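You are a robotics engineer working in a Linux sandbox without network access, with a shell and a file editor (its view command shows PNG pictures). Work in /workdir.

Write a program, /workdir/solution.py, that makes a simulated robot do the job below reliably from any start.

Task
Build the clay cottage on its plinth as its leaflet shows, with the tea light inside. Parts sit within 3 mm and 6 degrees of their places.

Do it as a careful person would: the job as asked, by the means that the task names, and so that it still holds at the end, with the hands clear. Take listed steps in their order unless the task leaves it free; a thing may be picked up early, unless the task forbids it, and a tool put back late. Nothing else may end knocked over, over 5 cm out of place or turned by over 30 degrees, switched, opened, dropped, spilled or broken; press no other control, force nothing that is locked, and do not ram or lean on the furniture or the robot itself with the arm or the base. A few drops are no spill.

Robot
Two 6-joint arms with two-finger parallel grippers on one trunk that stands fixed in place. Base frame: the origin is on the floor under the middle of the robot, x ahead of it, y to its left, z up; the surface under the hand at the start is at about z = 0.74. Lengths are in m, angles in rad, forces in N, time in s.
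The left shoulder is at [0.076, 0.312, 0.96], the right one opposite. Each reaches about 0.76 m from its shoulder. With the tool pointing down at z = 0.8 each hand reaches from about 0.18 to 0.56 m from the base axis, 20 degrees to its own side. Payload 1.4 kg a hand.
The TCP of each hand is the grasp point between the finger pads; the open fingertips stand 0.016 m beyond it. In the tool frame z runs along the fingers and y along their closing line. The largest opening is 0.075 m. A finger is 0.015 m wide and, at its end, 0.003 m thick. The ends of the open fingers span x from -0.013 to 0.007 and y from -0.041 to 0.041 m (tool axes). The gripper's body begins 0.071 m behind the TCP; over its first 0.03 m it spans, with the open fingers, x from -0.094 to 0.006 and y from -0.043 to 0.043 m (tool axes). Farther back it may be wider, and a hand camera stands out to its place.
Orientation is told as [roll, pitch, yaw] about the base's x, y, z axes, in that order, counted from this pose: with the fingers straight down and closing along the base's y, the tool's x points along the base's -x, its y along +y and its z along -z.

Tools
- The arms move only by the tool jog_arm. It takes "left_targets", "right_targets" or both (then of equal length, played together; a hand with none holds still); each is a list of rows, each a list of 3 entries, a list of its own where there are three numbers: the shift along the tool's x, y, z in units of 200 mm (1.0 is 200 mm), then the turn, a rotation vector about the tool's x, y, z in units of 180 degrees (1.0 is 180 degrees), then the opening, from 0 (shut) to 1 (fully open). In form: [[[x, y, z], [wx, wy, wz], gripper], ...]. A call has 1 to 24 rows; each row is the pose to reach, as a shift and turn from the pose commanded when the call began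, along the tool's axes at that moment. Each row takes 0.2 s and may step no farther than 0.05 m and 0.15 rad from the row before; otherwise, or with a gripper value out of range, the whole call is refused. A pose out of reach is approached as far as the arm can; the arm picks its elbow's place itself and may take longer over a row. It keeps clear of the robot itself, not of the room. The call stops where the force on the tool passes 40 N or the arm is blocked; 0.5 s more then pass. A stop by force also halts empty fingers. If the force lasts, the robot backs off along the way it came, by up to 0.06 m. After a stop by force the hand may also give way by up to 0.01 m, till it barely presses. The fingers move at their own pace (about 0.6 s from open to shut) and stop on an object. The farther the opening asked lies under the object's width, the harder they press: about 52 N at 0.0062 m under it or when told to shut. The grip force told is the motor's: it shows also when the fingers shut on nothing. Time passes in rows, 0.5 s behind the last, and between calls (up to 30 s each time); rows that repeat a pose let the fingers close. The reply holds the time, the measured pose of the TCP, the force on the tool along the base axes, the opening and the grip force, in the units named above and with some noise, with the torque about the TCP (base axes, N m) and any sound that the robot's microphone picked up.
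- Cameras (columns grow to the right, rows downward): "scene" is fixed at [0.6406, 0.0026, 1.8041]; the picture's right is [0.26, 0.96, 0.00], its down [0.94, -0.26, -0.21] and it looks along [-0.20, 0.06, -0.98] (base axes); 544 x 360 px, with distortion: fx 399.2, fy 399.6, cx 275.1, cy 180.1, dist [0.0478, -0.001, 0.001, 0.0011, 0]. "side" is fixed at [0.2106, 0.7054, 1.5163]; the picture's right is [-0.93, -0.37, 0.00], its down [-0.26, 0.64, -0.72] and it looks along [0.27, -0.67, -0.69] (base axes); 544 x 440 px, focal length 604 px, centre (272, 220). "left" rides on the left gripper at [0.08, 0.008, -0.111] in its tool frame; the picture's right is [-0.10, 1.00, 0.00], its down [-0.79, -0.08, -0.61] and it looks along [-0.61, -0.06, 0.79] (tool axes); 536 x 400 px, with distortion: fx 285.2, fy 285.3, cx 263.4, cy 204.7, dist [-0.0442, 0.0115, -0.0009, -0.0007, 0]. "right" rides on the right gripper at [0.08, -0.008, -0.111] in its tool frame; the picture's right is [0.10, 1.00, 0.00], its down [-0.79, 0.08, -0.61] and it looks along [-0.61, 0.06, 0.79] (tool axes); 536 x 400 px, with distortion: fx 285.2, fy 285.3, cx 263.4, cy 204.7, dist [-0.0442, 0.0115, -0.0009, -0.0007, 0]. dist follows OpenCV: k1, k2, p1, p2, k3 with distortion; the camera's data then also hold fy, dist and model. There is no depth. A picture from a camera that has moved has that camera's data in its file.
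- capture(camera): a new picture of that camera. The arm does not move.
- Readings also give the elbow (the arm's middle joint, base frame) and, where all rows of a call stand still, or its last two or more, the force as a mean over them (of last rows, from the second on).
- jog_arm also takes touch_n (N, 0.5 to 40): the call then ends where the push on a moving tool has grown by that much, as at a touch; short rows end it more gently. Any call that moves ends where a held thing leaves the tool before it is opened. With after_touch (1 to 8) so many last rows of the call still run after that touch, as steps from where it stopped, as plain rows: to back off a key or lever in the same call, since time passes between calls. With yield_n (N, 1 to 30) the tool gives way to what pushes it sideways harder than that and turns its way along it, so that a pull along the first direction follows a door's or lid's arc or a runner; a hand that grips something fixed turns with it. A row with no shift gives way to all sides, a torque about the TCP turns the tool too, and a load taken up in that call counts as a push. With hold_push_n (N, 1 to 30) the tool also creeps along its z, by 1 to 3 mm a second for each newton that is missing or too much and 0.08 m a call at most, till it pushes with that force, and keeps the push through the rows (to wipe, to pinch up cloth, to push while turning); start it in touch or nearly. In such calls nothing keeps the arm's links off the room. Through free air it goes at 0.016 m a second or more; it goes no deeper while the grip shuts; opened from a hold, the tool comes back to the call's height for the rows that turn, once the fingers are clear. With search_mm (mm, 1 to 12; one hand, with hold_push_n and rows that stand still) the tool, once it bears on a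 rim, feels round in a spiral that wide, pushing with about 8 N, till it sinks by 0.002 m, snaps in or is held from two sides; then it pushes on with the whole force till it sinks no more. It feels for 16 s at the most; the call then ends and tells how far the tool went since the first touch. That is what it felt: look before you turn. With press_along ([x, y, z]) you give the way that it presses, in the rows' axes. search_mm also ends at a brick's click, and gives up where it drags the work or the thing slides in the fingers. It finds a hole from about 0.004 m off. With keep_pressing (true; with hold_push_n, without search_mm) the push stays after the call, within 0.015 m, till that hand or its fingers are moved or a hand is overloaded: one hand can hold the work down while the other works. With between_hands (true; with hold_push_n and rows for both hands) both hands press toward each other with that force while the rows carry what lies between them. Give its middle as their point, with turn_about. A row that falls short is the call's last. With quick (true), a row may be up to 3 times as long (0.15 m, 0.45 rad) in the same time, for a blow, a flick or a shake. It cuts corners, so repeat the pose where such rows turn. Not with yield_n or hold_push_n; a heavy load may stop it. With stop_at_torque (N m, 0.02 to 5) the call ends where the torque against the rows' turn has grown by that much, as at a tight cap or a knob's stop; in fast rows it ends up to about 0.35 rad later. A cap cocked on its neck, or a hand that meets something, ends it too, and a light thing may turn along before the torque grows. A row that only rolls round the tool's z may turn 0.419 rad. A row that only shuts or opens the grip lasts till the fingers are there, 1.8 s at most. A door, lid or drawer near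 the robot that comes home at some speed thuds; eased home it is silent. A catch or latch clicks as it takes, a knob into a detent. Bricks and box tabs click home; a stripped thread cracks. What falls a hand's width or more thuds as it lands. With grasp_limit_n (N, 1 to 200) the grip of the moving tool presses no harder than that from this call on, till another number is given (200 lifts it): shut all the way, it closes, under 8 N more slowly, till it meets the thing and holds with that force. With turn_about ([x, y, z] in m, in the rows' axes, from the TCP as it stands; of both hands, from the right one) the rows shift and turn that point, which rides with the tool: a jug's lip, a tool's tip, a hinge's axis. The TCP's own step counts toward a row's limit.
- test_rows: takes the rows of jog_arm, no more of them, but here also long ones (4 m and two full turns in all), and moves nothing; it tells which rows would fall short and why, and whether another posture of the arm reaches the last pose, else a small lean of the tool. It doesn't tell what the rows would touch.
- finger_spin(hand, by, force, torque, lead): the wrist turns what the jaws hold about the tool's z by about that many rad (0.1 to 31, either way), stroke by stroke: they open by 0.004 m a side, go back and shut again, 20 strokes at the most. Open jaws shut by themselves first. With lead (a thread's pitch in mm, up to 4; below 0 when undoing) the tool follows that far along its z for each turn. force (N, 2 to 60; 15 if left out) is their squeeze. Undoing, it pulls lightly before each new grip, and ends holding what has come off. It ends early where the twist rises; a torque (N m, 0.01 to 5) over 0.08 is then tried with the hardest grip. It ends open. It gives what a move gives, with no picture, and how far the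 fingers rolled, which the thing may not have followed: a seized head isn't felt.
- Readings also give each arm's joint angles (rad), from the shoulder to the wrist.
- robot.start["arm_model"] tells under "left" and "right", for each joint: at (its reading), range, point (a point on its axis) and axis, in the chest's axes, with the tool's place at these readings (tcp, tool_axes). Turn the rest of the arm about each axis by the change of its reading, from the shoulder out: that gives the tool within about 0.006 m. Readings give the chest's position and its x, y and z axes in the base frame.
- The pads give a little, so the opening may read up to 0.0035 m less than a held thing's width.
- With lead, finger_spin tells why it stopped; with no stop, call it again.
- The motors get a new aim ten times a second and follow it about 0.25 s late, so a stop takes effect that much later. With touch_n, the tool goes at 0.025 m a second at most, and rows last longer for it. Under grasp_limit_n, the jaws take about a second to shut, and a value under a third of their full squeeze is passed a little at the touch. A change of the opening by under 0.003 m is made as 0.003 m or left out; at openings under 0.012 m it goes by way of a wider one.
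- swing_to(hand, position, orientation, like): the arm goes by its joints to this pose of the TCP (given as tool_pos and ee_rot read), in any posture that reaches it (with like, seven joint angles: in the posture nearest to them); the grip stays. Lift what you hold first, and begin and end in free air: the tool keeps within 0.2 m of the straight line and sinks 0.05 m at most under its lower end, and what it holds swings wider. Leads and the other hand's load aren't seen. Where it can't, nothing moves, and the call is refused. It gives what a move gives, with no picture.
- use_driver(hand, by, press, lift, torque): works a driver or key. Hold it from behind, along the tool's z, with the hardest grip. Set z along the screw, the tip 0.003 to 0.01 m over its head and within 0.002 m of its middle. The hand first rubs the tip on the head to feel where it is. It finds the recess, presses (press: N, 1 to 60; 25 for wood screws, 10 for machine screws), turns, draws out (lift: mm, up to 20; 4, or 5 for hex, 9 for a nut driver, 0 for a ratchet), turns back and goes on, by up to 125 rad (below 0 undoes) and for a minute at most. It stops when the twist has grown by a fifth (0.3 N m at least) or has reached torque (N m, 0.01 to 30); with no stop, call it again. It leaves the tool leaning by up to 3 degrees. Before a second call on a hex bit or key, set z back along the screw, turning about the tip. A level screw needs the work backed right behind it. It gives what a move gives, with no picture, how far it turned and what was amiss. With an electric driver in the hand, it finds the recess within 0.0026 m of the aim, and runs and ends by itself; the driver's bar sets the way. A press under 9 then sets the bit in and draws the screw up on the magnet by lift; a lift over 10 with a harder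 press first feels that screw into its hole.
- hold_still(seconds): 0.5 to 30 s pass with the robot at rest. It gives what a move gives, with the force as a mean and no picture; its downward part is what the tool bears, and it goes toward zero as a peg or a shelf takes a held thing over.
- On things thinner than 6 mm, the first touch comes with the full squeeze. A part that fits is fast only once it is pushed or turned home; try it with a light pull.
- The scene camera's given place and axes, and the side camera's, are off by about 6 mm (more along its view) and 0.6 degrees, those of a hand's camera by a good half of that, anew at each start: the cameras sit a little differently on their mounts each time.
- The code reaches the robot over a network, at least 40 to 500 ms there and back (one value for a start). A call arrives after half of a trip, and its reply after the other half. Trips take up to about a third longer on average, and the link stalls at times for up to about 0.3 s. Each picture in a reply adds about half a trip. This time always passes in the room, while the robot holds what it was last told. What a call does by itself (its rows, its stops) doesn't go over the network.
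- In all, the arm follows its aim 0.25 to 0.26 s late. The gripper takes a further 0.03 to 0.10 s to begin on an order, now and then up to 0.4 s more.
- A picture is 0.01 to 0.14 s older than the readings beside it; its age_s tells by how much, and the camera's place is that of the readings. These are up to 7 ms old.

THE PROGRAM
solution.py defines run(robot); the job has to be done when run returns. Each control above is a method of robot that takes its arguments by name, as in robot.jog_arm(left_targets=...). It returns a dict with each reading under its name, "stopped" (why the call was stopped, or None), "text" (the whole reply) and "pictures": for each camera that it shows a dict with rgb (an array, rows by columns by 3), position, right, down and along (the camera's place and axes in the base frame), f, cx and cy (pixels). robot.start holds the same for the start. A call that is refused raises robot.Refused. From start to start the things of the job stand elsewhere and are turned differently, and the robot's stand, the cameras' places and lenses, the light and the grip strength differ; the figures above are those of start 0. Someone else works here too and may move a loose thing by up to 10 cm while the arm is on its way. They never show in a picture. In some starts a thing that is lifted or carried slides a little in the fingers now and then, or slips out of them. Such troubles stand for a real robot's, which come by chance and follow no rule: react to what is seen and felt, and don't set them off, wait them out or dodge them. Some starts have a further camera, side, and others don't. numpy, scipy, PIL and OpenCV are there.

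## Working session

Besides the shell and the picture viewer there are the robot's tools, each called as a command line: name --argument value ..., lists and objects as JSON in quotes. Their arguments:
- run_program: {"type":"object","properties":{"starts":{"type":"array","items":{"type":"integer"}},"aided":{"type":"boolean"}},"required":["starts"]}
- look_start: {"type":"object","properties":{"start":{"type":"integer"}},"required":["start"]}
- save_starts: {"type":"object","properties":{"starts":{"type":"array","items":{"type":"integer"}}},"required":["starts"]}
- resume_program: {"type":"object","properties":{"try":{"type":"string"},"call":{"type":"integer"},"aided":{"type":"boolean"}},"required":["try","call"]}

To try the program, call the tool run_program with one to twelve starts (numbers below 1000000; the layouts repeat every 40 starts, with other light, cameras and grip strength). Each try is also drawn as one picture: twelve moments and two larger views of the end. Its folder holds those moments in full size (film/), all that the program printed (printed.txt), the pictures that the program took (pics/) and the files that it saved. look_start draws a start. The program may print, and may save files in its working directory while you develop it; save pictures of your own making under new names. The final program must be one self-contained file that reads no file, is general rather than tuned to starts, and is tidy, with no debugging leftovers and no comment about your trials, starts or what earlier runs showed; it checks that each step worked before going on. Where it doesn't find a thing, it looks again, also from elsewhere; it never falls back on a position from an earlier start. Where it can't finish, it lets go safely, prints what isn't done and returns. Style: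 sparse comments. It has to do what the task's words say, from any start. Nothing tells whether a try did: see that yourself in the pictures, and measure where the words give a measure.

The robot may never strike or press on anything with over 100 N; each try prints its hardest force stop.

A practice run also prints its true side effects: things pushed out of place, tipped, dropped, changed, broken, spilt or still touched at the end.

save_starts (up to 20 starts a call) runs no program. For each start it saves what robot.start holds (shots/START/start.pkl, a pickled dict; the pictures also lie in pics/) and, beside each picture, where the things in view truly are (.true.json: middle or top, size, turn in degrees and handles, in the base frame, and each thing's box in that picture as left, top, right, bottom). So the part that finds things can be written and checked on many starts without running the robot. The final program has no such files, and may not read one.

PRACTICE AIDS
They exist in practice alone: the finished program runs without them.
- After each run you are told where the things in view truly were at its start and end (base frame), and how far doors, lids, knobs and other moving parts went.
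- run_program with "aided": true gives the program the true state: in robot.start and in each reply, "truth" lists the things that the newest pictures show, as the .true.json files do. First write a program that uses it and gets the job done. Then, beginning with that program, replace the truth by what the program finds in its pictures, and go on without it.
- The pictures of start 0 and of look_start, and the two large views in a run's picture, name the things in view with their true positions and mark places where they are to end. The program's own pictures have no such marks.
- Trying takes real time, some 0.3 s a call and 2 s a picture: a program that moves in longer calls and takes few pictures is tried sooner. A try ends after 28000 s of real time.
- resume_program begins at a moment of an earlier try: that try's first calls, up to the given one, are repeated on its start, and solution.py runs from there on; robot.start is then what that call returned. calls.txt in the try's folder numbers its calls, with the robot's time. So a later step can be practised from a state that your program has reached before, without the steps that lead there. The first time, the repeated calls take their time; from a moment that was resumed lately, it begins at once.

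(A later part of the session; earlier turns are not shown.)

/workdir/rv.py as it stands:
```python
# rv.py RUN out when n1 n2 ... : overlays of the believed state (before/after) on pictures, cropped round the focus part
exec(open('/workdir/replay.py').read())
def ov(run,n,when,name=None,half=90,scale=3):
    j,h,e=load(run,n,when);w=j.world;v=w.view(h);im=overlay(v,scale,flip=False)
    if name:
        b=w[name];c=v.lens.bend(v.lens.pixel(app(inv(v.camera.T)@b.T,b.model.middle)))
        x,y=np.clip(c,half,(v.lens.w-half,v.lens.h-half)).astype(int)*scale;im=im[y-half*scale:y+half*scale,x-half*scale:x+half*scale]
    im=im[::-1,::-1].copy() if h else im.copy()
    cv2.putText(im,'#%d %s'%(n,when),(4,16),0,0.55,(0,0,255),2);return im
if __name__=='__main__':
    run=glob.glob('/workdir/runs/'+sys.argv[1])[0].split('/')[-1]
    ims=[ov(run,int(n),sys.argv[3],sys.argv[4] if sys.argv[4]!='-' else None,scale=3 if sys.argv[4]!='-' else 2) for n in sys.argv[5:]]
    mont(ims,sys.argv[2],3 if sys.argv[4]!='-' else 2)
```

```bash
cd /workdir && for s in 342 327; do echo == $s; awk '/PLACE ridge/{p=1} /DONE chimney/{print; p=0} p' runs/039_start$s/log.txt | cut -c1-210 | tail -62; done
```

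```text
== 342
 910   #217 R at[-3.0 5.1 56.6 5.7 5.7 0.3] lag[ 3.7 -2.3 -0.9] PL:156/0.81/0.98 rid:101/0.84/1.00
 912   #218 L at[0.1 1.9 20.3 -0.1 0.2 0.0]  rid:195/0.80/0.96
 912   #219 R at[-0.8 3.2 19.1 0.1 0.0 0.1] lag[ 4.  -1.5 -0.5] PL:253/0.84/0.98 rid:87/0.76/1.00
 912 INSERT ridge 12
 915   #220 L at[-0.9 1.4 14.7 -0.1 0.4 0.0]  rid:192/0.65/1.00
 915   #221 R at[-0.8 2.6 13.3 0.0 0.1 0.1] lag[ 3.9 -2.1 -2.6] PL:266/0.85/0.98 rid:82/0.73/1.00
 921   #222 L at[0.6 1.4 -0.3 -0.1 0.0 -0.2]  rid:166/0.56/1.00
 921   #223 R at[-0.2 2.8 -0.3 0.3 -0.1 0.0] lag[ 3.7 -1.5 -0.8] PL:288/0.85/0.99 rid:73/0.71/1.00
 921   FEEL rid 0/1/0 (-0.8 2.6 13.3 t0.1 l-0.0) (1.4 -0.2 2.5 t-0.2 l0.1) (0.3 0.5 -0.9 t0.0 l0.0) seen (-0.2 2.8 -0.3 t-0.1 l-0.3) pl 0.0
 925   #224 L at[1.9 -1.1 9.8 -0.1 -0.2 -0.2]  rid:185/0.53/1.00
 925   #225 R at[0.9 -0.8 8.7 -0.2 -0.3 -0.0] lag[ 2.7 -2.6 -5.5] PL:296/0.84/0.99 rid:78/0.70/1.00
 931   #226 L at[0.4 -0.9 -0.2 -0.2 -0.1 0.0]  rid:167/0.59/1.00
 931   #227 R at[-0.1 0.8 -1.3 0.4 -0.2 0.2] lag[ 3.8 -0.8 -0.9] PL:297/0.86/0.98 rid:68/0.74/1.00
 931   FEEL rid 0/1/0 (0.9 -0.8 8.7 t-0.3 l0.2) (0.2 -1.6 4.9 t-0.1 l-0.0) (0.7 -2.4 -1.2 t-0.2 l0.2) seen (-0.1 0.8 -1.3 t-0.2 l-0.4) pl 0.0
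 931 IN rid 12 2
 934   OPEN rid [-0.4 -0.   2.9] [-0.   0.1  0. ]
 936   #228 L at[-0.0 0.8 -0.9 0.4 0.2 0.5]  rid:236/0.72/1.00
 936   #229 R at[-0.6 0.8 -0.6 0.4 -0.0 0.6] lag[ 2.8 -1.1 -2.9] PL:216/0.84/0.98 rid:77/0.94/1.00
 936 DONE ridge [-0.6 0.8 -0.6 0.4 -0.0 0.6] True
 936 REVIEW
 950   #230 L at[-0.5 0.4 -0.4 0.3 -0.6 0.5]  PL:314/0.96/1.00 rid:227/0.95/1.00
 969   #231 R at[-0.7 0.5 -0.4 0.2 -0.4 0.3]  PL:309/0.95/1.00 rid:172/0.99/1.00
 974   #232 R at[-0.7 0.6 -0.3 0.1 -0.4 0.2]  PL:365/0.85/1.00 rid:191/0.96/1.00
 987   #233 L at[-0.7 0.6 -0.3 0.1 -0.5 0.1]  PL:351/0.89/0.99 rid:238/0.90/1.00
 987   final tea light [0.5 0.5 0.8 -0.2 0.0 0.1]
 987   final doorway gable [0.3 -0.1 -0.5 -0.4 -0.1 -0.0]
 987   final window gable [0.1 -0.1 -0.1 -1.0 -0.1 0.3]
 987   final wall 1 [-1.1 0.1 -0.8 0.3 -0.0 0.6]
 987   final wall 2 [-0.7 0.2 -0.8 0.2 -0.0 -0.2]
 987   final fence [0.4 -0.1 -0.6 0.0 -0.0 0.5]
 987   final door [-0.6 0.0 -0.8 -0.2 0.4 0.9]
 987   final roof 1 [0.1 1.7 -0.5 -0.1 0.5 0.0]
 987   final roof 2 [0.2 -1.0 -0.2 0.1 0.9 -0.4]
 987   final ridge [-0.7 0.6 -0.3 0.1 -0.5 0.1]
 987   final chimney [212.8 -76.9 -92.4 0.3 -0.1 5.7]
 987   final poplar [337.4 -94.7 -2.0 0.4 -0.0 5.7]
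 987   final round tree [222.0 -83.7 -1.8 -0.2 -0.1 5.7]
 994   #234 L   PL:415/0.92/1.00 PB:203/0.97/1.00 chi:147/0.55/0.72
 994 GRASP chimney right cost 0.7 pitch 22 [ 380. -203.  745.] take [ 3. -0. 31.]
1002   #235 R to[-32.6 -0.5 -74.7 0.4 0.1 0.0] lag[0.6 1.2 0.8] PL:281/0.94/1.00 PB:173/0.99/1.00 chi:119/0.95/0.95
1004   #236 R to[-18.1 0.5 -38.7 0.0 0.0 -0.2] lag[0.4 3.4 0.7] PL:228/0.94/1.00 PB:159/0.99/1.00 chi:75/0.98/0.98
1005   #237 R to[-9.3 0.1 -18.6 0.1 -0.1 0.1] lag[1.2 3.9 1.4] PL:225/0.98/1.00 PB:136/0.99/1.00 chi:27/0.88/1.00
1006   #238 R to[-1.0 -0.8 1.4 0.0 -0.0 0.1] lag[1.8 2.4 1.3] PL:217/0.99/1.00 PB:111/1.00/1.00
1008   SHUT chi [-0.2 -0.3  1.3] [-0.1  0.5  0. ]
1008   gripped 17.9 of 18.5
1012   #239 R  lag[-1.2  1.5 -4.1] PL:345/0.91/1.00 chi:85/0.67/0.94 MOVED chi[-1.8 -1.0 1.3 -1.1 1.4 0.0]
1012 PLACE chimney in hand [0.0 -1.0 0.9 -1.1 1.2 0.0] pitch 22
1018   #240 L at[-2.4 -0.2 42.4 0.2 -0.4 0.1]  PL:410/0.96/1.00 chi:35/0.62/0.98
1018   #241 R at[-4.4 -0.4 40.7 -0.3 -0.6 0.1] lag[1.7 1.5 1. ] PL:97/0.99/0.99 chi:86/0.66/0.89
1020   #242 L at[-1.8 0.1 21.8 0.1 -0.1 0.1]  PL:413/0.97/1.00 chi:35/0.78/0.98
1020   #243 R at[-3.1 -0.7 20.1 -0.3 -0.3 0.2] lag[-0.7  2.7 -5. ] PL:108/0.99/0.98 chi:87/0.69/0.89
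1020 INSERT chimney 11
1022   #244 L at[-1.2 0.5 11.0 0.3 0.1 0.0]  PL:412/0.97/1.00 chi:37/0.56/0.97
1022   #245 R at[-2.5 0.8 9.9 0.1 0.1 0.0] lag[-0.3  2.9 -4.5] PL:132/0.98/0.99 chi:86/0.73/0.88
1028   #246 L at[-0.7 0.1 0.1 0.2 -0.1 0.0]  PL:412/0.95/1.00 chi:27/0.84/0.99
1028   #247 R at[-1.9 0.8 -0.9 0.2 -0.3 0.1] lag[ 1.9  1.6 -0.8] PL:147/0.94/0.99 chi:82/0.73/0.89
1028   FEEL chi -180/1/0 (1.4 -0.4 10.1 t-0.1 l0.0) (0.0 0.3 4.2 t-0.0 l0.1) (-0.8 1.1 -0.2 t0.2 l-0.1) seen (0.9 -0.3 -0.6 t0.3 l0.1) pl 0.1
1028 IN chi 11 1
1030   OPEN chi [0.1 0.  1.5] [ 0.1 -0.1  0.4]
1033   #248 L at[-1.3 0.9 -0.3 -0.5 -0.0 0.1]  PL:411/0.95/1.00 chi:132/0.78/0.96
1033   #249 R at[-1.4 1.1 -0.3 -0.2 0.1 0.1] lag[ 1.4  1.4 -1.7] PL:84/0.99/0.99 chi:132/0.96/0.97
1033 DONE chimney [-1.4 1.1 -0.3 -0.2 0.1 0.1] True
== 327
1211 INSERT chimney 11
1213   #268 L at[-0.5 0.1 10.4 0.1 -0.2 0.5]  PL:448/0.34/0.06 gD:177/0.00/0.00 w1:126/0.00/0.00 chi:66/0.37/0.20
1213   #269 R at[0.5 -1.6 9.2 -0.0 -0.3 0.6]  PL:116/0.78/1.00 chi:81/0.96/0.99
1217   #270 L at[1.8 1.4 7.3 0.1 -0.0 0.3]  PL:447/0.27/0.00 gD:174/0.01/0.00 w1:129/0.00/0.00 fen:158/0.54/0.78 chi:63/0.36/0.18
1217   #271 R at[2.6 0.5 7.1 0.1 -0.0 0.3]  PL:122/0.74/1.00 chi:82/0.97/0.99
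1217   FEEL chi 180/1/0 (-0.5 1.9 9.3 t0.2 l-0.0) (-1.0 -0.7 7.1 t-0.0 l0.1) seen (-2.5 -0.1 7.3 t0.0 l0.1) pl 0.0
1220   #272 L at[0.8 -0.3 10.4 -0.0 0.2 0.4]  PL:448/0.32/0.03 gD:172/0.01/0.00 w1:128/0.00/0.00 chi:61/0.31/0.14
1220   #273 R at[2.3 0.2 11.4 0.2 0.3 0.3]  PL:120/0.77/1.00 chi:82/0.98/0.99
1223   #274 L at[2.1 2.9 7.8 0.6 0.1 0.2]  PL:448/0.28/0.00 gD:175/0.01/0.00 w1:129/0.00/0.00 chi:66/0.38/0.22
1223   #275 R at[2.0 0.8 7.0 0.4 0.1 0.3]  PL:119/0.79/1.00 chi:84/0.97/0.98
1223   FEEL chi 180/1/0 (-2.2 0.2 11.6 t-0.2 l0.2) (-1.6 -1.7 7.3 t0.1 l0.4) seen (-2.0 -0.4 7.2 t0.0 l0.4) pl 0.0
1227   #276 L at[1.8 0.7 10.4 -0.1 0.2 0.1]  PL:446/0.32/0.01 gD:177/0.02/0.00 w1:130/0.00/0.00 chi:62/0.21/0.17
1227   #277 R at[2.7 0.3 10.8 -0.0 0.1 0.1]  PL:122/0.78/1.00 chi:82/0.95/0.99
1230   #278 L at[2.4 0.5 7.2 0.1 0.2 -0.0]  PL:446/0.36/0.10 gD:178/0.01/0.00 w1:135/0.00/0.00 chi:61/0.39/0.18
1230   #279 R at[3.2 -0.4 7.0 0.1 0.2 -0.0]  PL:119/0.74/1.00 chi:82/0.98/0.99
1230   FEEL chi 180/1/0 (-2.7 0.2 10.9 t0.1 l0.0) (-1.9 -0.2 7.0 t-0.0 l0.2) seen (-3.2 0.8 7.2 t-0.0 l0.2) pl 0.0
1234   #280 L at[0.9 1.1 11.2 -0.2 0.1 0.1]  PL:445/0.33/0.04 gD:174/0.01/0.00 w1:133/0.00/0.00 chi:66/0.30/0.14
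1234   #281 R at[2.1 1.3 11.7 -0.1 0.1 -0.0]  PL:123/0.78/1.00 chi:82/0.97/0.99
1237   #282 L at[1.2 2.6 7.5 0.2 0.2 -0.0]  PL:444/0.33/0.03 gD:172/0.01/0.00 w1:134/0.00/0.00 chi:64/0.38/0.20
1237   #283 R at[1.2 1.1 7.0 0.1 0.2 0.2]  PL:120/0.71/1.00 chi:82/0.97/0.99
1237   FEEL chi 180/1/0 (-2.1 -0.8 11.8 t0.1 l0.0) (-0.8 -2.3 7.0 t-0.0 l0.3) seen (-1.2 -0.6 7.2 t0.0 l0.2) pl 0.0
1240   #284 L at[1.5 0.1 10.0 -0.2 0.1 0.1]  PL:446/0.26/0.00 gD:172/0.01/0.00 w1:133/0.00/0.00 chi:64/0.38/0.16
1240   #285 R at[2.0 -0.4 10.7 -0.0 0.1 0.2]  PL:120/0.76/1.00 chi:82/0.99/0.99
1244   #286 L at[0.7 2.2 7.9 0.1 0.2 0.1]  PL:446/0.33/0.05 gD:171/0.01/0.00 w1:134/0.00/0.00 chi:65/0.44/0.20
1244   #287 R at[1.1 1.4 7.9 0.1 0.1 0.2]  PL:118/0.73/1.00 chi:82/0.97/0.99
1244   FEEL chi 180/1/0 (-2.1 0.9 10.8 t0.1 l0.0) (-0.4 -1.8 7.0 t-0.0 l0.3) seen (-1.2 -0.9 7.9 t0.2 l0.2) pl 0.0
1247   #288 L at[-0.3 0.6 12.2 0.0 0.4 0.3]  PL:445/0.19/0.00 gD:171/0.01/0.00 w1:137/0.00/0.00 chi:62/0.33/0.17
1247   #289 R at[1.0 -0.3 11.5 -0.0 0.2 0.3]  PL:121/0.76/1.00 chi:84/0.95/0.99
1251   #290 L at[1.8 -0.2 7.2 -0.2 0.1 0.3]  PL:445/0.35/0.08 gD:171/0.01/0.00 w1:137/0.00/0.00 chi:66/0.40/0.18
1251   #291 R at[1.4 -1.5 7.1 -0.2 0.2 0.5]  PL:117/0.75/1.00 chi:82/0.99/0.99
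1251   FEEL chi -180/1/0 (-1.1 0.8 11.6 t0.0 l0.1) (-0.7 0.4 6.8 t0.1 l-0.0) seen (-1.5 2.0 7.2 t0.0 l-0.2) pl 0.0
1254 TROUBLE in insert the chimney does not go into its place
1262 LOCATE plinth True
1268   #292 L   PL:379/0.57/0.90
1268   found plinth [389.  -4. 753.] 124
1288   #293 L at[0.6 1.2 44.3 0.2 0.2 0.5]  PL:180/0.56/0.86 gW:130/0.05/0.00 fen:238/0.51/0.57 chi:37/0.00/0.00
1288 PLACE chimney in hand [-0.0 0.0 0.0 -0.0 0.0 -0.0] pitch 7
1293   #294 L at[1.5 0.7 38.4 0.0 -0.0 0.4]  PL:177/0.61/0.86 gW:128/0.08/0.00 fen:239/0.52/0.56 chi:71/0.27/0.26
1293   #295 R at[1.6 -0.4 37.8 -0.2 -0.5 0.5] lag[ 1.8 -0.9 -1.5] PL:194/0.98/1.00 chi:82/0.89/0.97
1296   #296 L at[-0.2 0.3 21.0 0.1 0.3 0.3]  PL:176/0.59/0.83 gW:130/0.04/0.00 chi:70/0.39/0.27
1296   #297 R at[-0.7 -1.3 20.6 -0.2 0.0 0.5] lag[-0.4 -0.4  3.1] PL:190/0.85/1.00 chi:82/0.90/0.97
1296 INSERT chimney 11
1298   #298 L at[-0.9 -0.3 11.5 -0.1 0.4 0.3]  PL:178/0.59/0.82 gW:133/0.04/0.00 fen:225/0.54/0.53 chi:72/0.37/0.26
1298   #299 R at[1.1 -2.5 10.9 -0.3 0.3 0.1] lag[-0.8 -1.1  4.3] PL:185/0.92/0.99 chi:83/0.85/0.96
1303   #300 L at[1.2 -0.2 7.3 0.0 1.2 0.3]  PL:179/0.59/0.84 gW:137/0.08/0.00 fen:228/0.52/0.52 chi:76/0.58/0.35
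1303   #301 R at[1.7 -0.5 7.1 0.2 0.2 0.4] lag[ 0.2 -2.   1.4] PL:182/0.87/0.99 chi:80/0.90/0.96
1303   FEEL chi -180/1/0 (-0.6 2.9 11.0 t-0.0 l-0.3) (-0.4 -1.0 6.2 t0.1 l0.3) seen (-1.2 0.8 7.2 t0.1 l0.2) pl 0.0
1307   #302 L at[0.9 -0.2 10.9 -0.1 0.3 0.4]  PL:181/0.54/0.82 gW:130/0.05/0.00 fen:235/0.51/0.57 chi:72/0.35/0.21
1307   #303 R at[1.6 -1.1 12.0 -0.0 0.1 0.4] lag[ 0.8 -2.6  2.5] PL:188/0.93/1.00 chi:83/0.86/0.96
1311   #304 L at[1.6 -0.4 7.1 0.1 1.3 0.3]  PL:176/0.59/0.84 gW:134/0.06/0.00 fen:234/0.53/0.59 chi:71/0.65/0.31
1311   #305 R at[1.9 -0.8 7.1 0.2 0.1 0.4] lag[-0.2 -2.4  0.3] PL:184/0.88/0.99 chi:80/0.87/0.96
1311   FEEL chi 180/1/0 (-1.0 1.5 12.0 t0.1 l-0.0) (-1.3 -1.0 7.4 t0.3 l0.4) seen (-1.3 1.1 7.1 t0.2 l0.2) pl 0.0
1315   #306 L at[1.3 0.1 10.6 0.1 0.2 0.8]  PL:178/0.54/0.83 gW:138/0.05/0.00 fen:241/0.52/0.58 chi:71/0.39/0.27
1315   #307 R at[1.7 -1.0 10.9 0.1 0.1 0.8] lag[ 0.6 -1.8  2.1] PL:188/0.92/1.00 chi:83/0.89/0.97
1321   #308 L at[0.9 -1.6 -0.5 -0.4 0.5 0.7]  PL:178/0.61/0.84 gW:137/0.05/0.00 fen:242/0.51/0.55 rid:197/0.52/0.99 chi:73/0.58/0.36
1321   #309 R at[0.3 -1.9 -0.5 -0.4 0.7 0.8] lag[-0.  -2.2  1.2] PL:180/0.85/1.00 chi:82/0.84/0.95
1321   FEEL chi 180/1/0 (-1.0 1.3 11.0 t0.2 l0.1) (-0.5 -0.3 2.7 t-0.0 l0.3) (0.7 0.5 -1.1 t-0.2 l-0.1) seen (0.5 2.2 -0.4 t-0.4 l-0.5) pl 0.0
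1321 IN chi 11 3
1325   OPEN chi [-0.1  1.4  0.4] [ 0.2 -0.9 -0.4]
1328   #310 L at[0.8 -0.5 -0.2 0.9 0.4 0.8]  PL:177/0.57/0.82 gW:141/0.06/0.00 fen:240/0.54/0.62 chi:135/0.72/0.49
1328   #311 R at[0.7 -1.0 -0.2 0.5 0.4 0.8] lag[-0.  -1.1  0.3] PL:209/0.96/1.00 chi:110/0.96/0.93
1328 DONE chimney [0.7 -1.0 -0.2 0.5 0.4 0.8] True
```

```bash
cd /workdir && cat src/g_hand.py
```

```text
# ---------------------------------------------------------------- moving

CRUISE, STROKE, ARM_PAD = TABLE + 0.1, 0.045, 0.045
LEVEL = np.array([1, 1, 0, 0, 0, 1])
# Per joint: the torque per radian that it lags behind its order, and how far friction lets it lag.
STIFFNESS = np.array([80, 80, 80, 10, 10, 10])
STICKING = np.array([1.8, 6.5, 4, 3, 3, 2.8]) * 1e-3


class Trouble(Exception):
    """A step did not go as planned."""


def lifted(q, by):
    """The arm drawn up at the shoulder, with the hand keeping its lean as far as it can."""
    q = q.copy()
    q[1] -= by
    q[3] = min(q[3] + by, UPPER[3] - 0.1)
    return q


def hand_shape(T, opening):
    return [Block(gripper_at(round(opening * 1e4)), T), Block(WRIST, T)]


def arm_shape(s, q, opening):
    frames = links(s, q)
    return hand_shape(frames[-1], opening) + [Block(model, frames[j]) for j, model in LIMBS.items()]


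@functools.lru_cache(maxsize=None)
def padded(model):
    model = copy.copy(model)
    model.hulls = [planes - (0, 0, 0, ARM_PAD) for planes in model.hulls]
    model.bounds = model.bounds[0] - ARM_PAD, model.bounds[1] + ARM_PAD
    return model


def keep_out(blocks):
    """The room that the robot keeps free round an arm."""
    return [Block(padded(block.model), block.T) for block in blocks]


class Hand:
    """One arm with its gripper and camera. Poses are true ones unless they are called orders."""

    def __init__(self, world, side):
        self.world, self.robot, self.side, self.s = world, world.robot, side, SIGN[side]
        start = self.robot.start
        self.tool = Tool(world.filter, self.s, np.delete(start[side + '_joint angles'], 2))
        self.camera = Frame(world.filter, side)
        self.camera.put(self.tool, camera_mount(self.s), spread((2, 2, 4), 0.25))
        self.body = Frame(world.filter, 'gripper', GRIPPER)
        self.body.put(self.tool, np.eye(4), spread(0.03, 0.01))
        self.held, self.width = None, 0.0
        self.note(start)
        self.order = self.aim = self.read_pose()
        self.grip = self.opening
        self.home = tool_pose(shoulder(self.s) + rz(self.s * 55 * DEG) @ (0.3, 0, 0.03), self.s * 55 * DEG, 10 * DEG)

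    def note(self, reply):
        self.tool.read(np.delete(reply[self.side + '_joint angles'], 2))
        self.opening = reply[self.side + '_grip_width']
        self.body.model = gripper_at(round(self.opening * 1e4))

    @property
    def T(self):
        return self.tool.T

    def shape(self):
        return arm_shape(self.s, self.tool.q, self.opening)

    def read_pose(self):
        return links(self.s, self.tool.reading)[-1]

    def trunk_room(self, postures, opening):
        """How far the hand stays from the robot's own body, which the robot judges by its readings."""
        blocks = [block for q in self.tool.readings_for(postures) for block in hand_shape(links(self.s, q)[-1], opening)]
        return Crowd([Block(TRUNK, np.eye(4))], 0).room(blocks)

    def orders_for(self, postures):
        """Orders that lead through true postures, each joint being told a little more for its friction."""
        readings = self.tool.readings_for(postures).clip(LOWER + 0.012, UPPER - 0.012)
        steps = np.diff([self.tool.reading, *readings], axis=0)
        self.aim = links(self.s, readings[-1])[-1]
        return [links(self.s, q)[-1] for q in readings + STICKING * (steps / STICKING / 0.3).clip(-1, 1)]

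    def joints_for(self, T):
        q = solve_joints(self.s, T)
        q = q.clip(LOWER + self.tool.errors[0], UPPER + self.tool.errors[0])
        if norm(difference(links(self.s, q)[-1], T) * (1, 1, 1, 0.1, 0.1, 0.1)) > 0.012:
            raise Trouble(f"a pose is out of the {self.side} arm's reach")
        return q

    def pressing(self, T, point, force):
        """The posture to aim at so that the soft arm, held up at a pose, pushes with a force at a point."""
        q = self.joints_for(T)
        torques = [F[:3, :3] @ axis @ np.cross(point - F[:3, 3], force) for F, axis in zip(links(self.s, q), joint_axes(self.s))]
        return q + torques / STIFFNESS

    def send(self, orders, grips=None):
        """Plays orders as rows. Returns whether all of them ran."""
        grips = grips or [self.grip] * len(orders)
        for first in range(0, len(orders), 24):
            batch = list(zip(orders, grips))[first:first + 24]
            steps = [(log(inv(self.order) @ T), grip) for T, grip in batch]
            rows = [[(d[:3] / 0.2).tolist(), (d[3:] / np.pi).tolist(), float(np.clip(grip / FULL_OPENING, 0, 1))] for d, grip in steps]
            try:
                reply = self.robot.jog_arm(**{self.side + '_targets': rows})
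            except self.robot.Refused as refusal:
                raise Trouble(f'the {self.side} arm refused a move: {refusal}') from None
            self.note(reply)
            whole = not reply['stopped'] and 'out of reach' not in reply['text']
            told, (self.order, self.grip) = [self.order, *orders[first:]], batch[-1]
            if not whole:
                self.order = self.aim = self.read_pose()
            if not reply['stopped'] and (short := re.search(r'\(row (\d+): .*short by ([\d.]+) m', reply['text'])):
                reached, missed = told[int(short[1]) - 1:][:2]
                self.order = between(missed, reached, min(float(short[2]) / (norm((missed - reached)[:3, 3]) + 1e-6), 1))
            if self.held and self.opening < self.width - 0.005:
                part, self.held = self.held, None
                part.lose()
                raise Trouble(f'the {part.kind} slipped out of the fingers')
            if 'other arm' in reply['text'] or reply['stopped']:
                raise Trouble(f'the {self.side} arm was stopped')
            if not whole:
                return False
        return True

    def towards(self, goals, step):
        """Orders that lead through the goals in straight lines."""
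        orders = [self.order]
        for goal in goals:
            origin, gap = orders[-1], log(inv(orders[-1]) @ goal)
            n = int(max(norm(gap[:3]) / step, norm(gap[3:]) / min(0.13, 5 * step))) + 1
            orders += [between(origin, goal, (k + 1) / n) for k in range(n)]
        return orders[1:]

    def follow(self, postures, step):
        return self.send(self.towards(self.orders_for(postures), step))

    def go(self, *poses, step=0.02):
        return self.follow([self.joints_for(T) for T in poses], step)

    def settle(self, free=True):
        """Learns from where a move has ended what the robot takes its order to be. Large gaps count only in free air."""
        gap = difference(self.read_pose(), self.aim)
        usual = gap.clip(-spread(3, 1), spread(3, 1))
        self.order = moved(self.order, 0.3 * usual + (gap - usual) * free)

    def lower(self, T, step=0.02):
        """Goes down through what should be free air, a short way at a time."""
        start = self.T
        count = int((start[2, 3] - T[2, 3]) / 0.026) + 1 if start[2, 3] > T[2, 3] else 1
        for k in range(count):
            goal = between(start, T, (k + 1) / count)
            self.go(goal, step=step)
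            if self.T[2, 3] > goal[2, 3] + 0.008:
                self.send([self.order] * 3)
            if self.T[2, 3] > goal[2, 3] + 0.01:
                self.go(raised(self.T, 0.01))
                raise Trouble(f'the {self.side} hand came down on something')
            self.settle(False)

        """Moves the fingers, with the arm at ease where it is."""
        self.go(self.T)
        self.send([self.order], [opening])

    def route(self, goal, margin=0.02):
        """Joint waypoints to a posture, over everything that stands in the way."""
        start, rng = self.tool.q, self.world.rng
        crowd = self.world.crowd([self.held], keep_out(self.world.other(self).shape()))
        unknown = Crowd([], CRUISE - margin)

        def room(q):
            gripper, wrist, _, *limbs = arm_shape(self.s, q, self.opening)
            blocks = [gripper, wrist, *limbs] + ([Block(self.held.model, gripper.T @ self.held.local)] if self.held else [])
            ahead = app(inv(links(self.s, q)[0]) @ gripper.T, (-0.044, 0, -0.1663))[0]
            return gripper.T[:3, 3], np.r_[crowd.rooms(blocks), ahead - 0.04, unknown.room(blocks)]

        ends = [room(start), room(goal)]
        slopes = np.r_[np.full(len(crowd.solids) + 2, 0.15), 0.3]

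        @functools.lru_cache(maxsize=None)
        def free(a, b):
            way = np.linspace(a, b, int(np.abs(np.subtract(a, b)) @ (20, 20, 16, 10, 10, 5)) + 2)
            for at, left in map(room, rng.permutation(way)):
                needed = np.minimum(*[had - 0.003 + slopes * norm(at - end) for end, had in ends])
                if np.any(left < needed.clip(max=margin)):
                    return False
            return True

        lifts = sorted(itertools.product((0, 0.1, 0.2, 0.35, 0.5), repeat=2), key=lambda pair: sum(pair) + max(pair))
        ways = [(start, lifted(start, up), lifted(goal, down), goal) for up, down in lifts]
        for _ in range(60):
            via = lifted(start + rng.uniform(0, 1, 6) * (goal - start) + rng.normal(0, 0.25, 6), rng.uniform(0.1, 0.7))
            up, down = rng.choice((0, 0.1, 0.2, 0.35), 2)
            ways.append((start, lifted(start, up), via.clip(LOWER + 0.3, UPPER - 0.3), lifted(goal, down), goal))
        for way in ways:
            if all(free(tuple(a), tuple(b)) for a, b in zip(way, way[1:]) if norm(b - a) > 0):
                return way

    def travel(self, T, grip=None):
        """Goes to a pose in free air, if there is a way; the other arm makes room if it has to."""
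        goal, other = self.joints_for(T), self.world.other(self)
        if T is not self.home and not other.held and Crowd(keep_out(other.shape()), 0).room(arm_shape(self.s, goal, self.opening)) < 0.015:
            other.park()
        way = self.route(goal)
        if way is None and T is not self.home and not other.held:
            other.park()
            way = self.route(goal)
        way = way or self.route(goal, 0.01)
        if way is None:
            return False
        postures = [q for a, b in zip(way, way[1:]) if norm(b - a) > 0
                    for q in np.linspace(a, b, int(np.abs(b - a) @ (14, 14, 12, 8, 8, 7) / 1.5) + 2)[1:]]
        orders = self.towards(self.orders_for(postures or [goal]), 0.04)
        grips = [self.grip if grip is None or k < len(orders) - 3 else grip for k in range(len(orders))]
        if not self.send(orders, grips) and norm(self.T[:3, 3] - T[:3, 3]) > 0.02:
            raise Trouble(f'the {self.side} arm was stopped on its way')
        self.settle()
        return True

    def reach(self, T, grip=None):
        if not self.travel(T, grip):
            raise Trouble(f'there is no free way for the {self.side} arm')

    def over(self, T, least):
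        """A pose with a clear way down to that height over another; at cruising height where the arm reaches so far."""
        crowd, low = self.world.crowd([self.held]), raised(T, least)
        inward = np.r_[(shoulder(self.s) - T[:3, 3])[:2], 0]
        inward /= norm(inward)

        def rooms(at):
            return crowd.rooms(hand_shape(at, self.opening) + ([Block(self.held.model, at @ self.held.local)] if self.held else []))

        rise, had = max(least, CRUISE + 0.02 - T[2, 3] + (0.05 if self.held else 0)), rooms(low) - 0.001
        needed, least_spare = had.clip(max=np.clip(had.min(), 0.003, 0.01)), min(self.tool.solve(low)[1] - 0.01, 0)
        changes = (0, 0), (0, 8), (15, 0), (0, 16), (30, 0), (0, -10), (-20, 0)
        for height, (pull, lean) in itertools.product(np.linspace(rise, least, 4), changes):
            above = moved(raised(T, height), np.r_[inward * pull * MM, np.cross((0, 0, lean * DEG), inward)])
            way = np.array([between(above, low, share) for share in np.linspace(0, 1, 7)[:-1]])
            spare = self.tool.solve(way)[1]
            if spare[0] > 0.06 and spare.min() > least_spare and rooms(above).min() > 0.015 and all(np.all(rooms(at) > needed) for at in way[1:]):
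                return above
        return low

    def withdraw(self):
        """Rises straight out from between things, then on to cruising height."""
        ups = [raised(self.T, height) for height in (0, 0.015, 0.03, STROKE)]
        ups = [T for T in ups if self.tool.solve(T)[1] > -0.05] or ups[:1]
        self.go(ups[-1], step=0.012)
        self.go(self.over(self.T, 0))
        self.settle()

    def park(self):
        if norm(log(inv(self.T) @ self.home) * (1, 1, 1, 0.1, 0.1, 0.1)) > 0.06:
            self.travel(self.home)
```

```bash
cd /workdir && grep -n "" runs/039_start327/log.txt | awk '/DONE ridge/{p=1} /INSERT chimney/{if(p){exit}} p' | grep -v final | cut -c1-220; python3 rv.py 039_start327 /tmp/a.png after - 262 268 292 293 2>&1 | tail -3
```

```text
422:1112 DONE ridge [0.2 0.5 -0.4 0.1 0.2 0.2] True
423:1112 REVIEW
424:1121   #252 R at[0.0 0.7 -0.3 0.1 0.3 0.3]  PL:203/0.78/1.00 rid:237/0.94/1.00
425:1132   #253 L at[0.2 0.4 -0.2 0.0 0.0 0.4]  PL:352/0.90/1.00 rid:233/0.93/1.00
426:1141   #254 L at[0.1 0.3 -0.2 0.0 -0.1 0.4]  PL:331/0.95/0.99 rid:240/0.93/1.00
427:1157   #255 R at[0.2 0.2 -0.3 -0.0 -0.2 0.3]  PL:287/0.86/1.00 rid:168/0.84/1.00 MOVED door[-0.3 0.2 1.0 0.2 0.2 -2.8]
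441:1169   #256 L   PL:104/0.97/0.98 PB:251/0.95/1.00 chi:148/0.82/0.87
442:1169 GRASP chimney right cost 0.4 pitch 7 [ 433. -291.  745.] take [ 1. -0. 32.]
443:1173   #257 R to[-11.7 0.8 -79.1 -0.1 -0.8 -0.3] lag[-0.4  1.  -2.9] PL:162/0.86/1.00 PB:179/0.92/1.00 w2:109/0.50/0.87 chi:121/0.94/0.92
444:1175   #258 R to[-6.3 1.5 -43.5 -0.3 -0.3 0.1] lag[1.7 0.1 2.7] PL:107/0.98/1.00 SB:160/0.50/0.75 PB:142/0.99/1.00 chi:127/0.93/0.93
445:1176   #259 R to[-2.7 0.7 -23.0 -0.1 -0.0 0.1] lag[ 1.1 -1.2  3.9] PL:74/0.98/1.00 SB:209/0.37/0.94 PB:135/1.00/1.00 chi:119/0.92/0.94
446:1178   #260 R to[0.1 2.5 -0.6 0.1 0.1 -0.2] lag[ 1.  -1.7  4.3] PL:17/0.89/1.00 SB:139/0.37/0.97 PB:110/0.99/1.00 chi:97/0.91/0.93
447:1179   #261 R to[0.7 0.2 -1.2 -0.1 -0.0 0.0] lag[-0.2 -1.5  2.7] PL:19/0.96/1.00 SB:127/0.37/0.97 PB:117/1.00/1.00 chi:99/0.91/0.95
448:1181   SHUT chi [0.5 1.5 0.7] [ 0.  -0.2  0. ]
449:1181   gripped 17.6 of 18.5
450:1184   #262 R  lag[-1.  -2.9 -2.7] PL:98/0.92/1.00 chi:83/0.89/0.98
451:1184 PLACE chimney in hand [-2.1 0.1 -2.0 0.1 0.4 -0.0] pitch 7
452:1194   #263 L at[0.9 0.4 36.0 -0.1 -0.4 0.2] 
453:1194   #264 R at[2.6 0.4 36.3 0.0 -0.6 0.3] lag[ 0.1 -2.   0.7] PL:139/0.82/1.00 chi:82/0.94/0.98
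454:1209   #265 L at[2.7 0.4 36.3 0.1 -0.6 0.3]  PL:445/0.57/0.72 gD:176/0.02/0.00 w1:133/0.00/0.00 chi:51/0.24/0.22
455:1211   #266 L at[0.2 0.1 22.0 -0.0 -0.5 0.3]  PL:445/0.33/0.00 gD:176/0.00/0.00 w1:126/0.00/0.00 chi:61/0.22/0.17
456:1211   #267 R at[0.4 -1.2 21.8 -0.0 -0.6 0.4]  PL:126/0.79/1.00 chi:81/0.96/0.99
```

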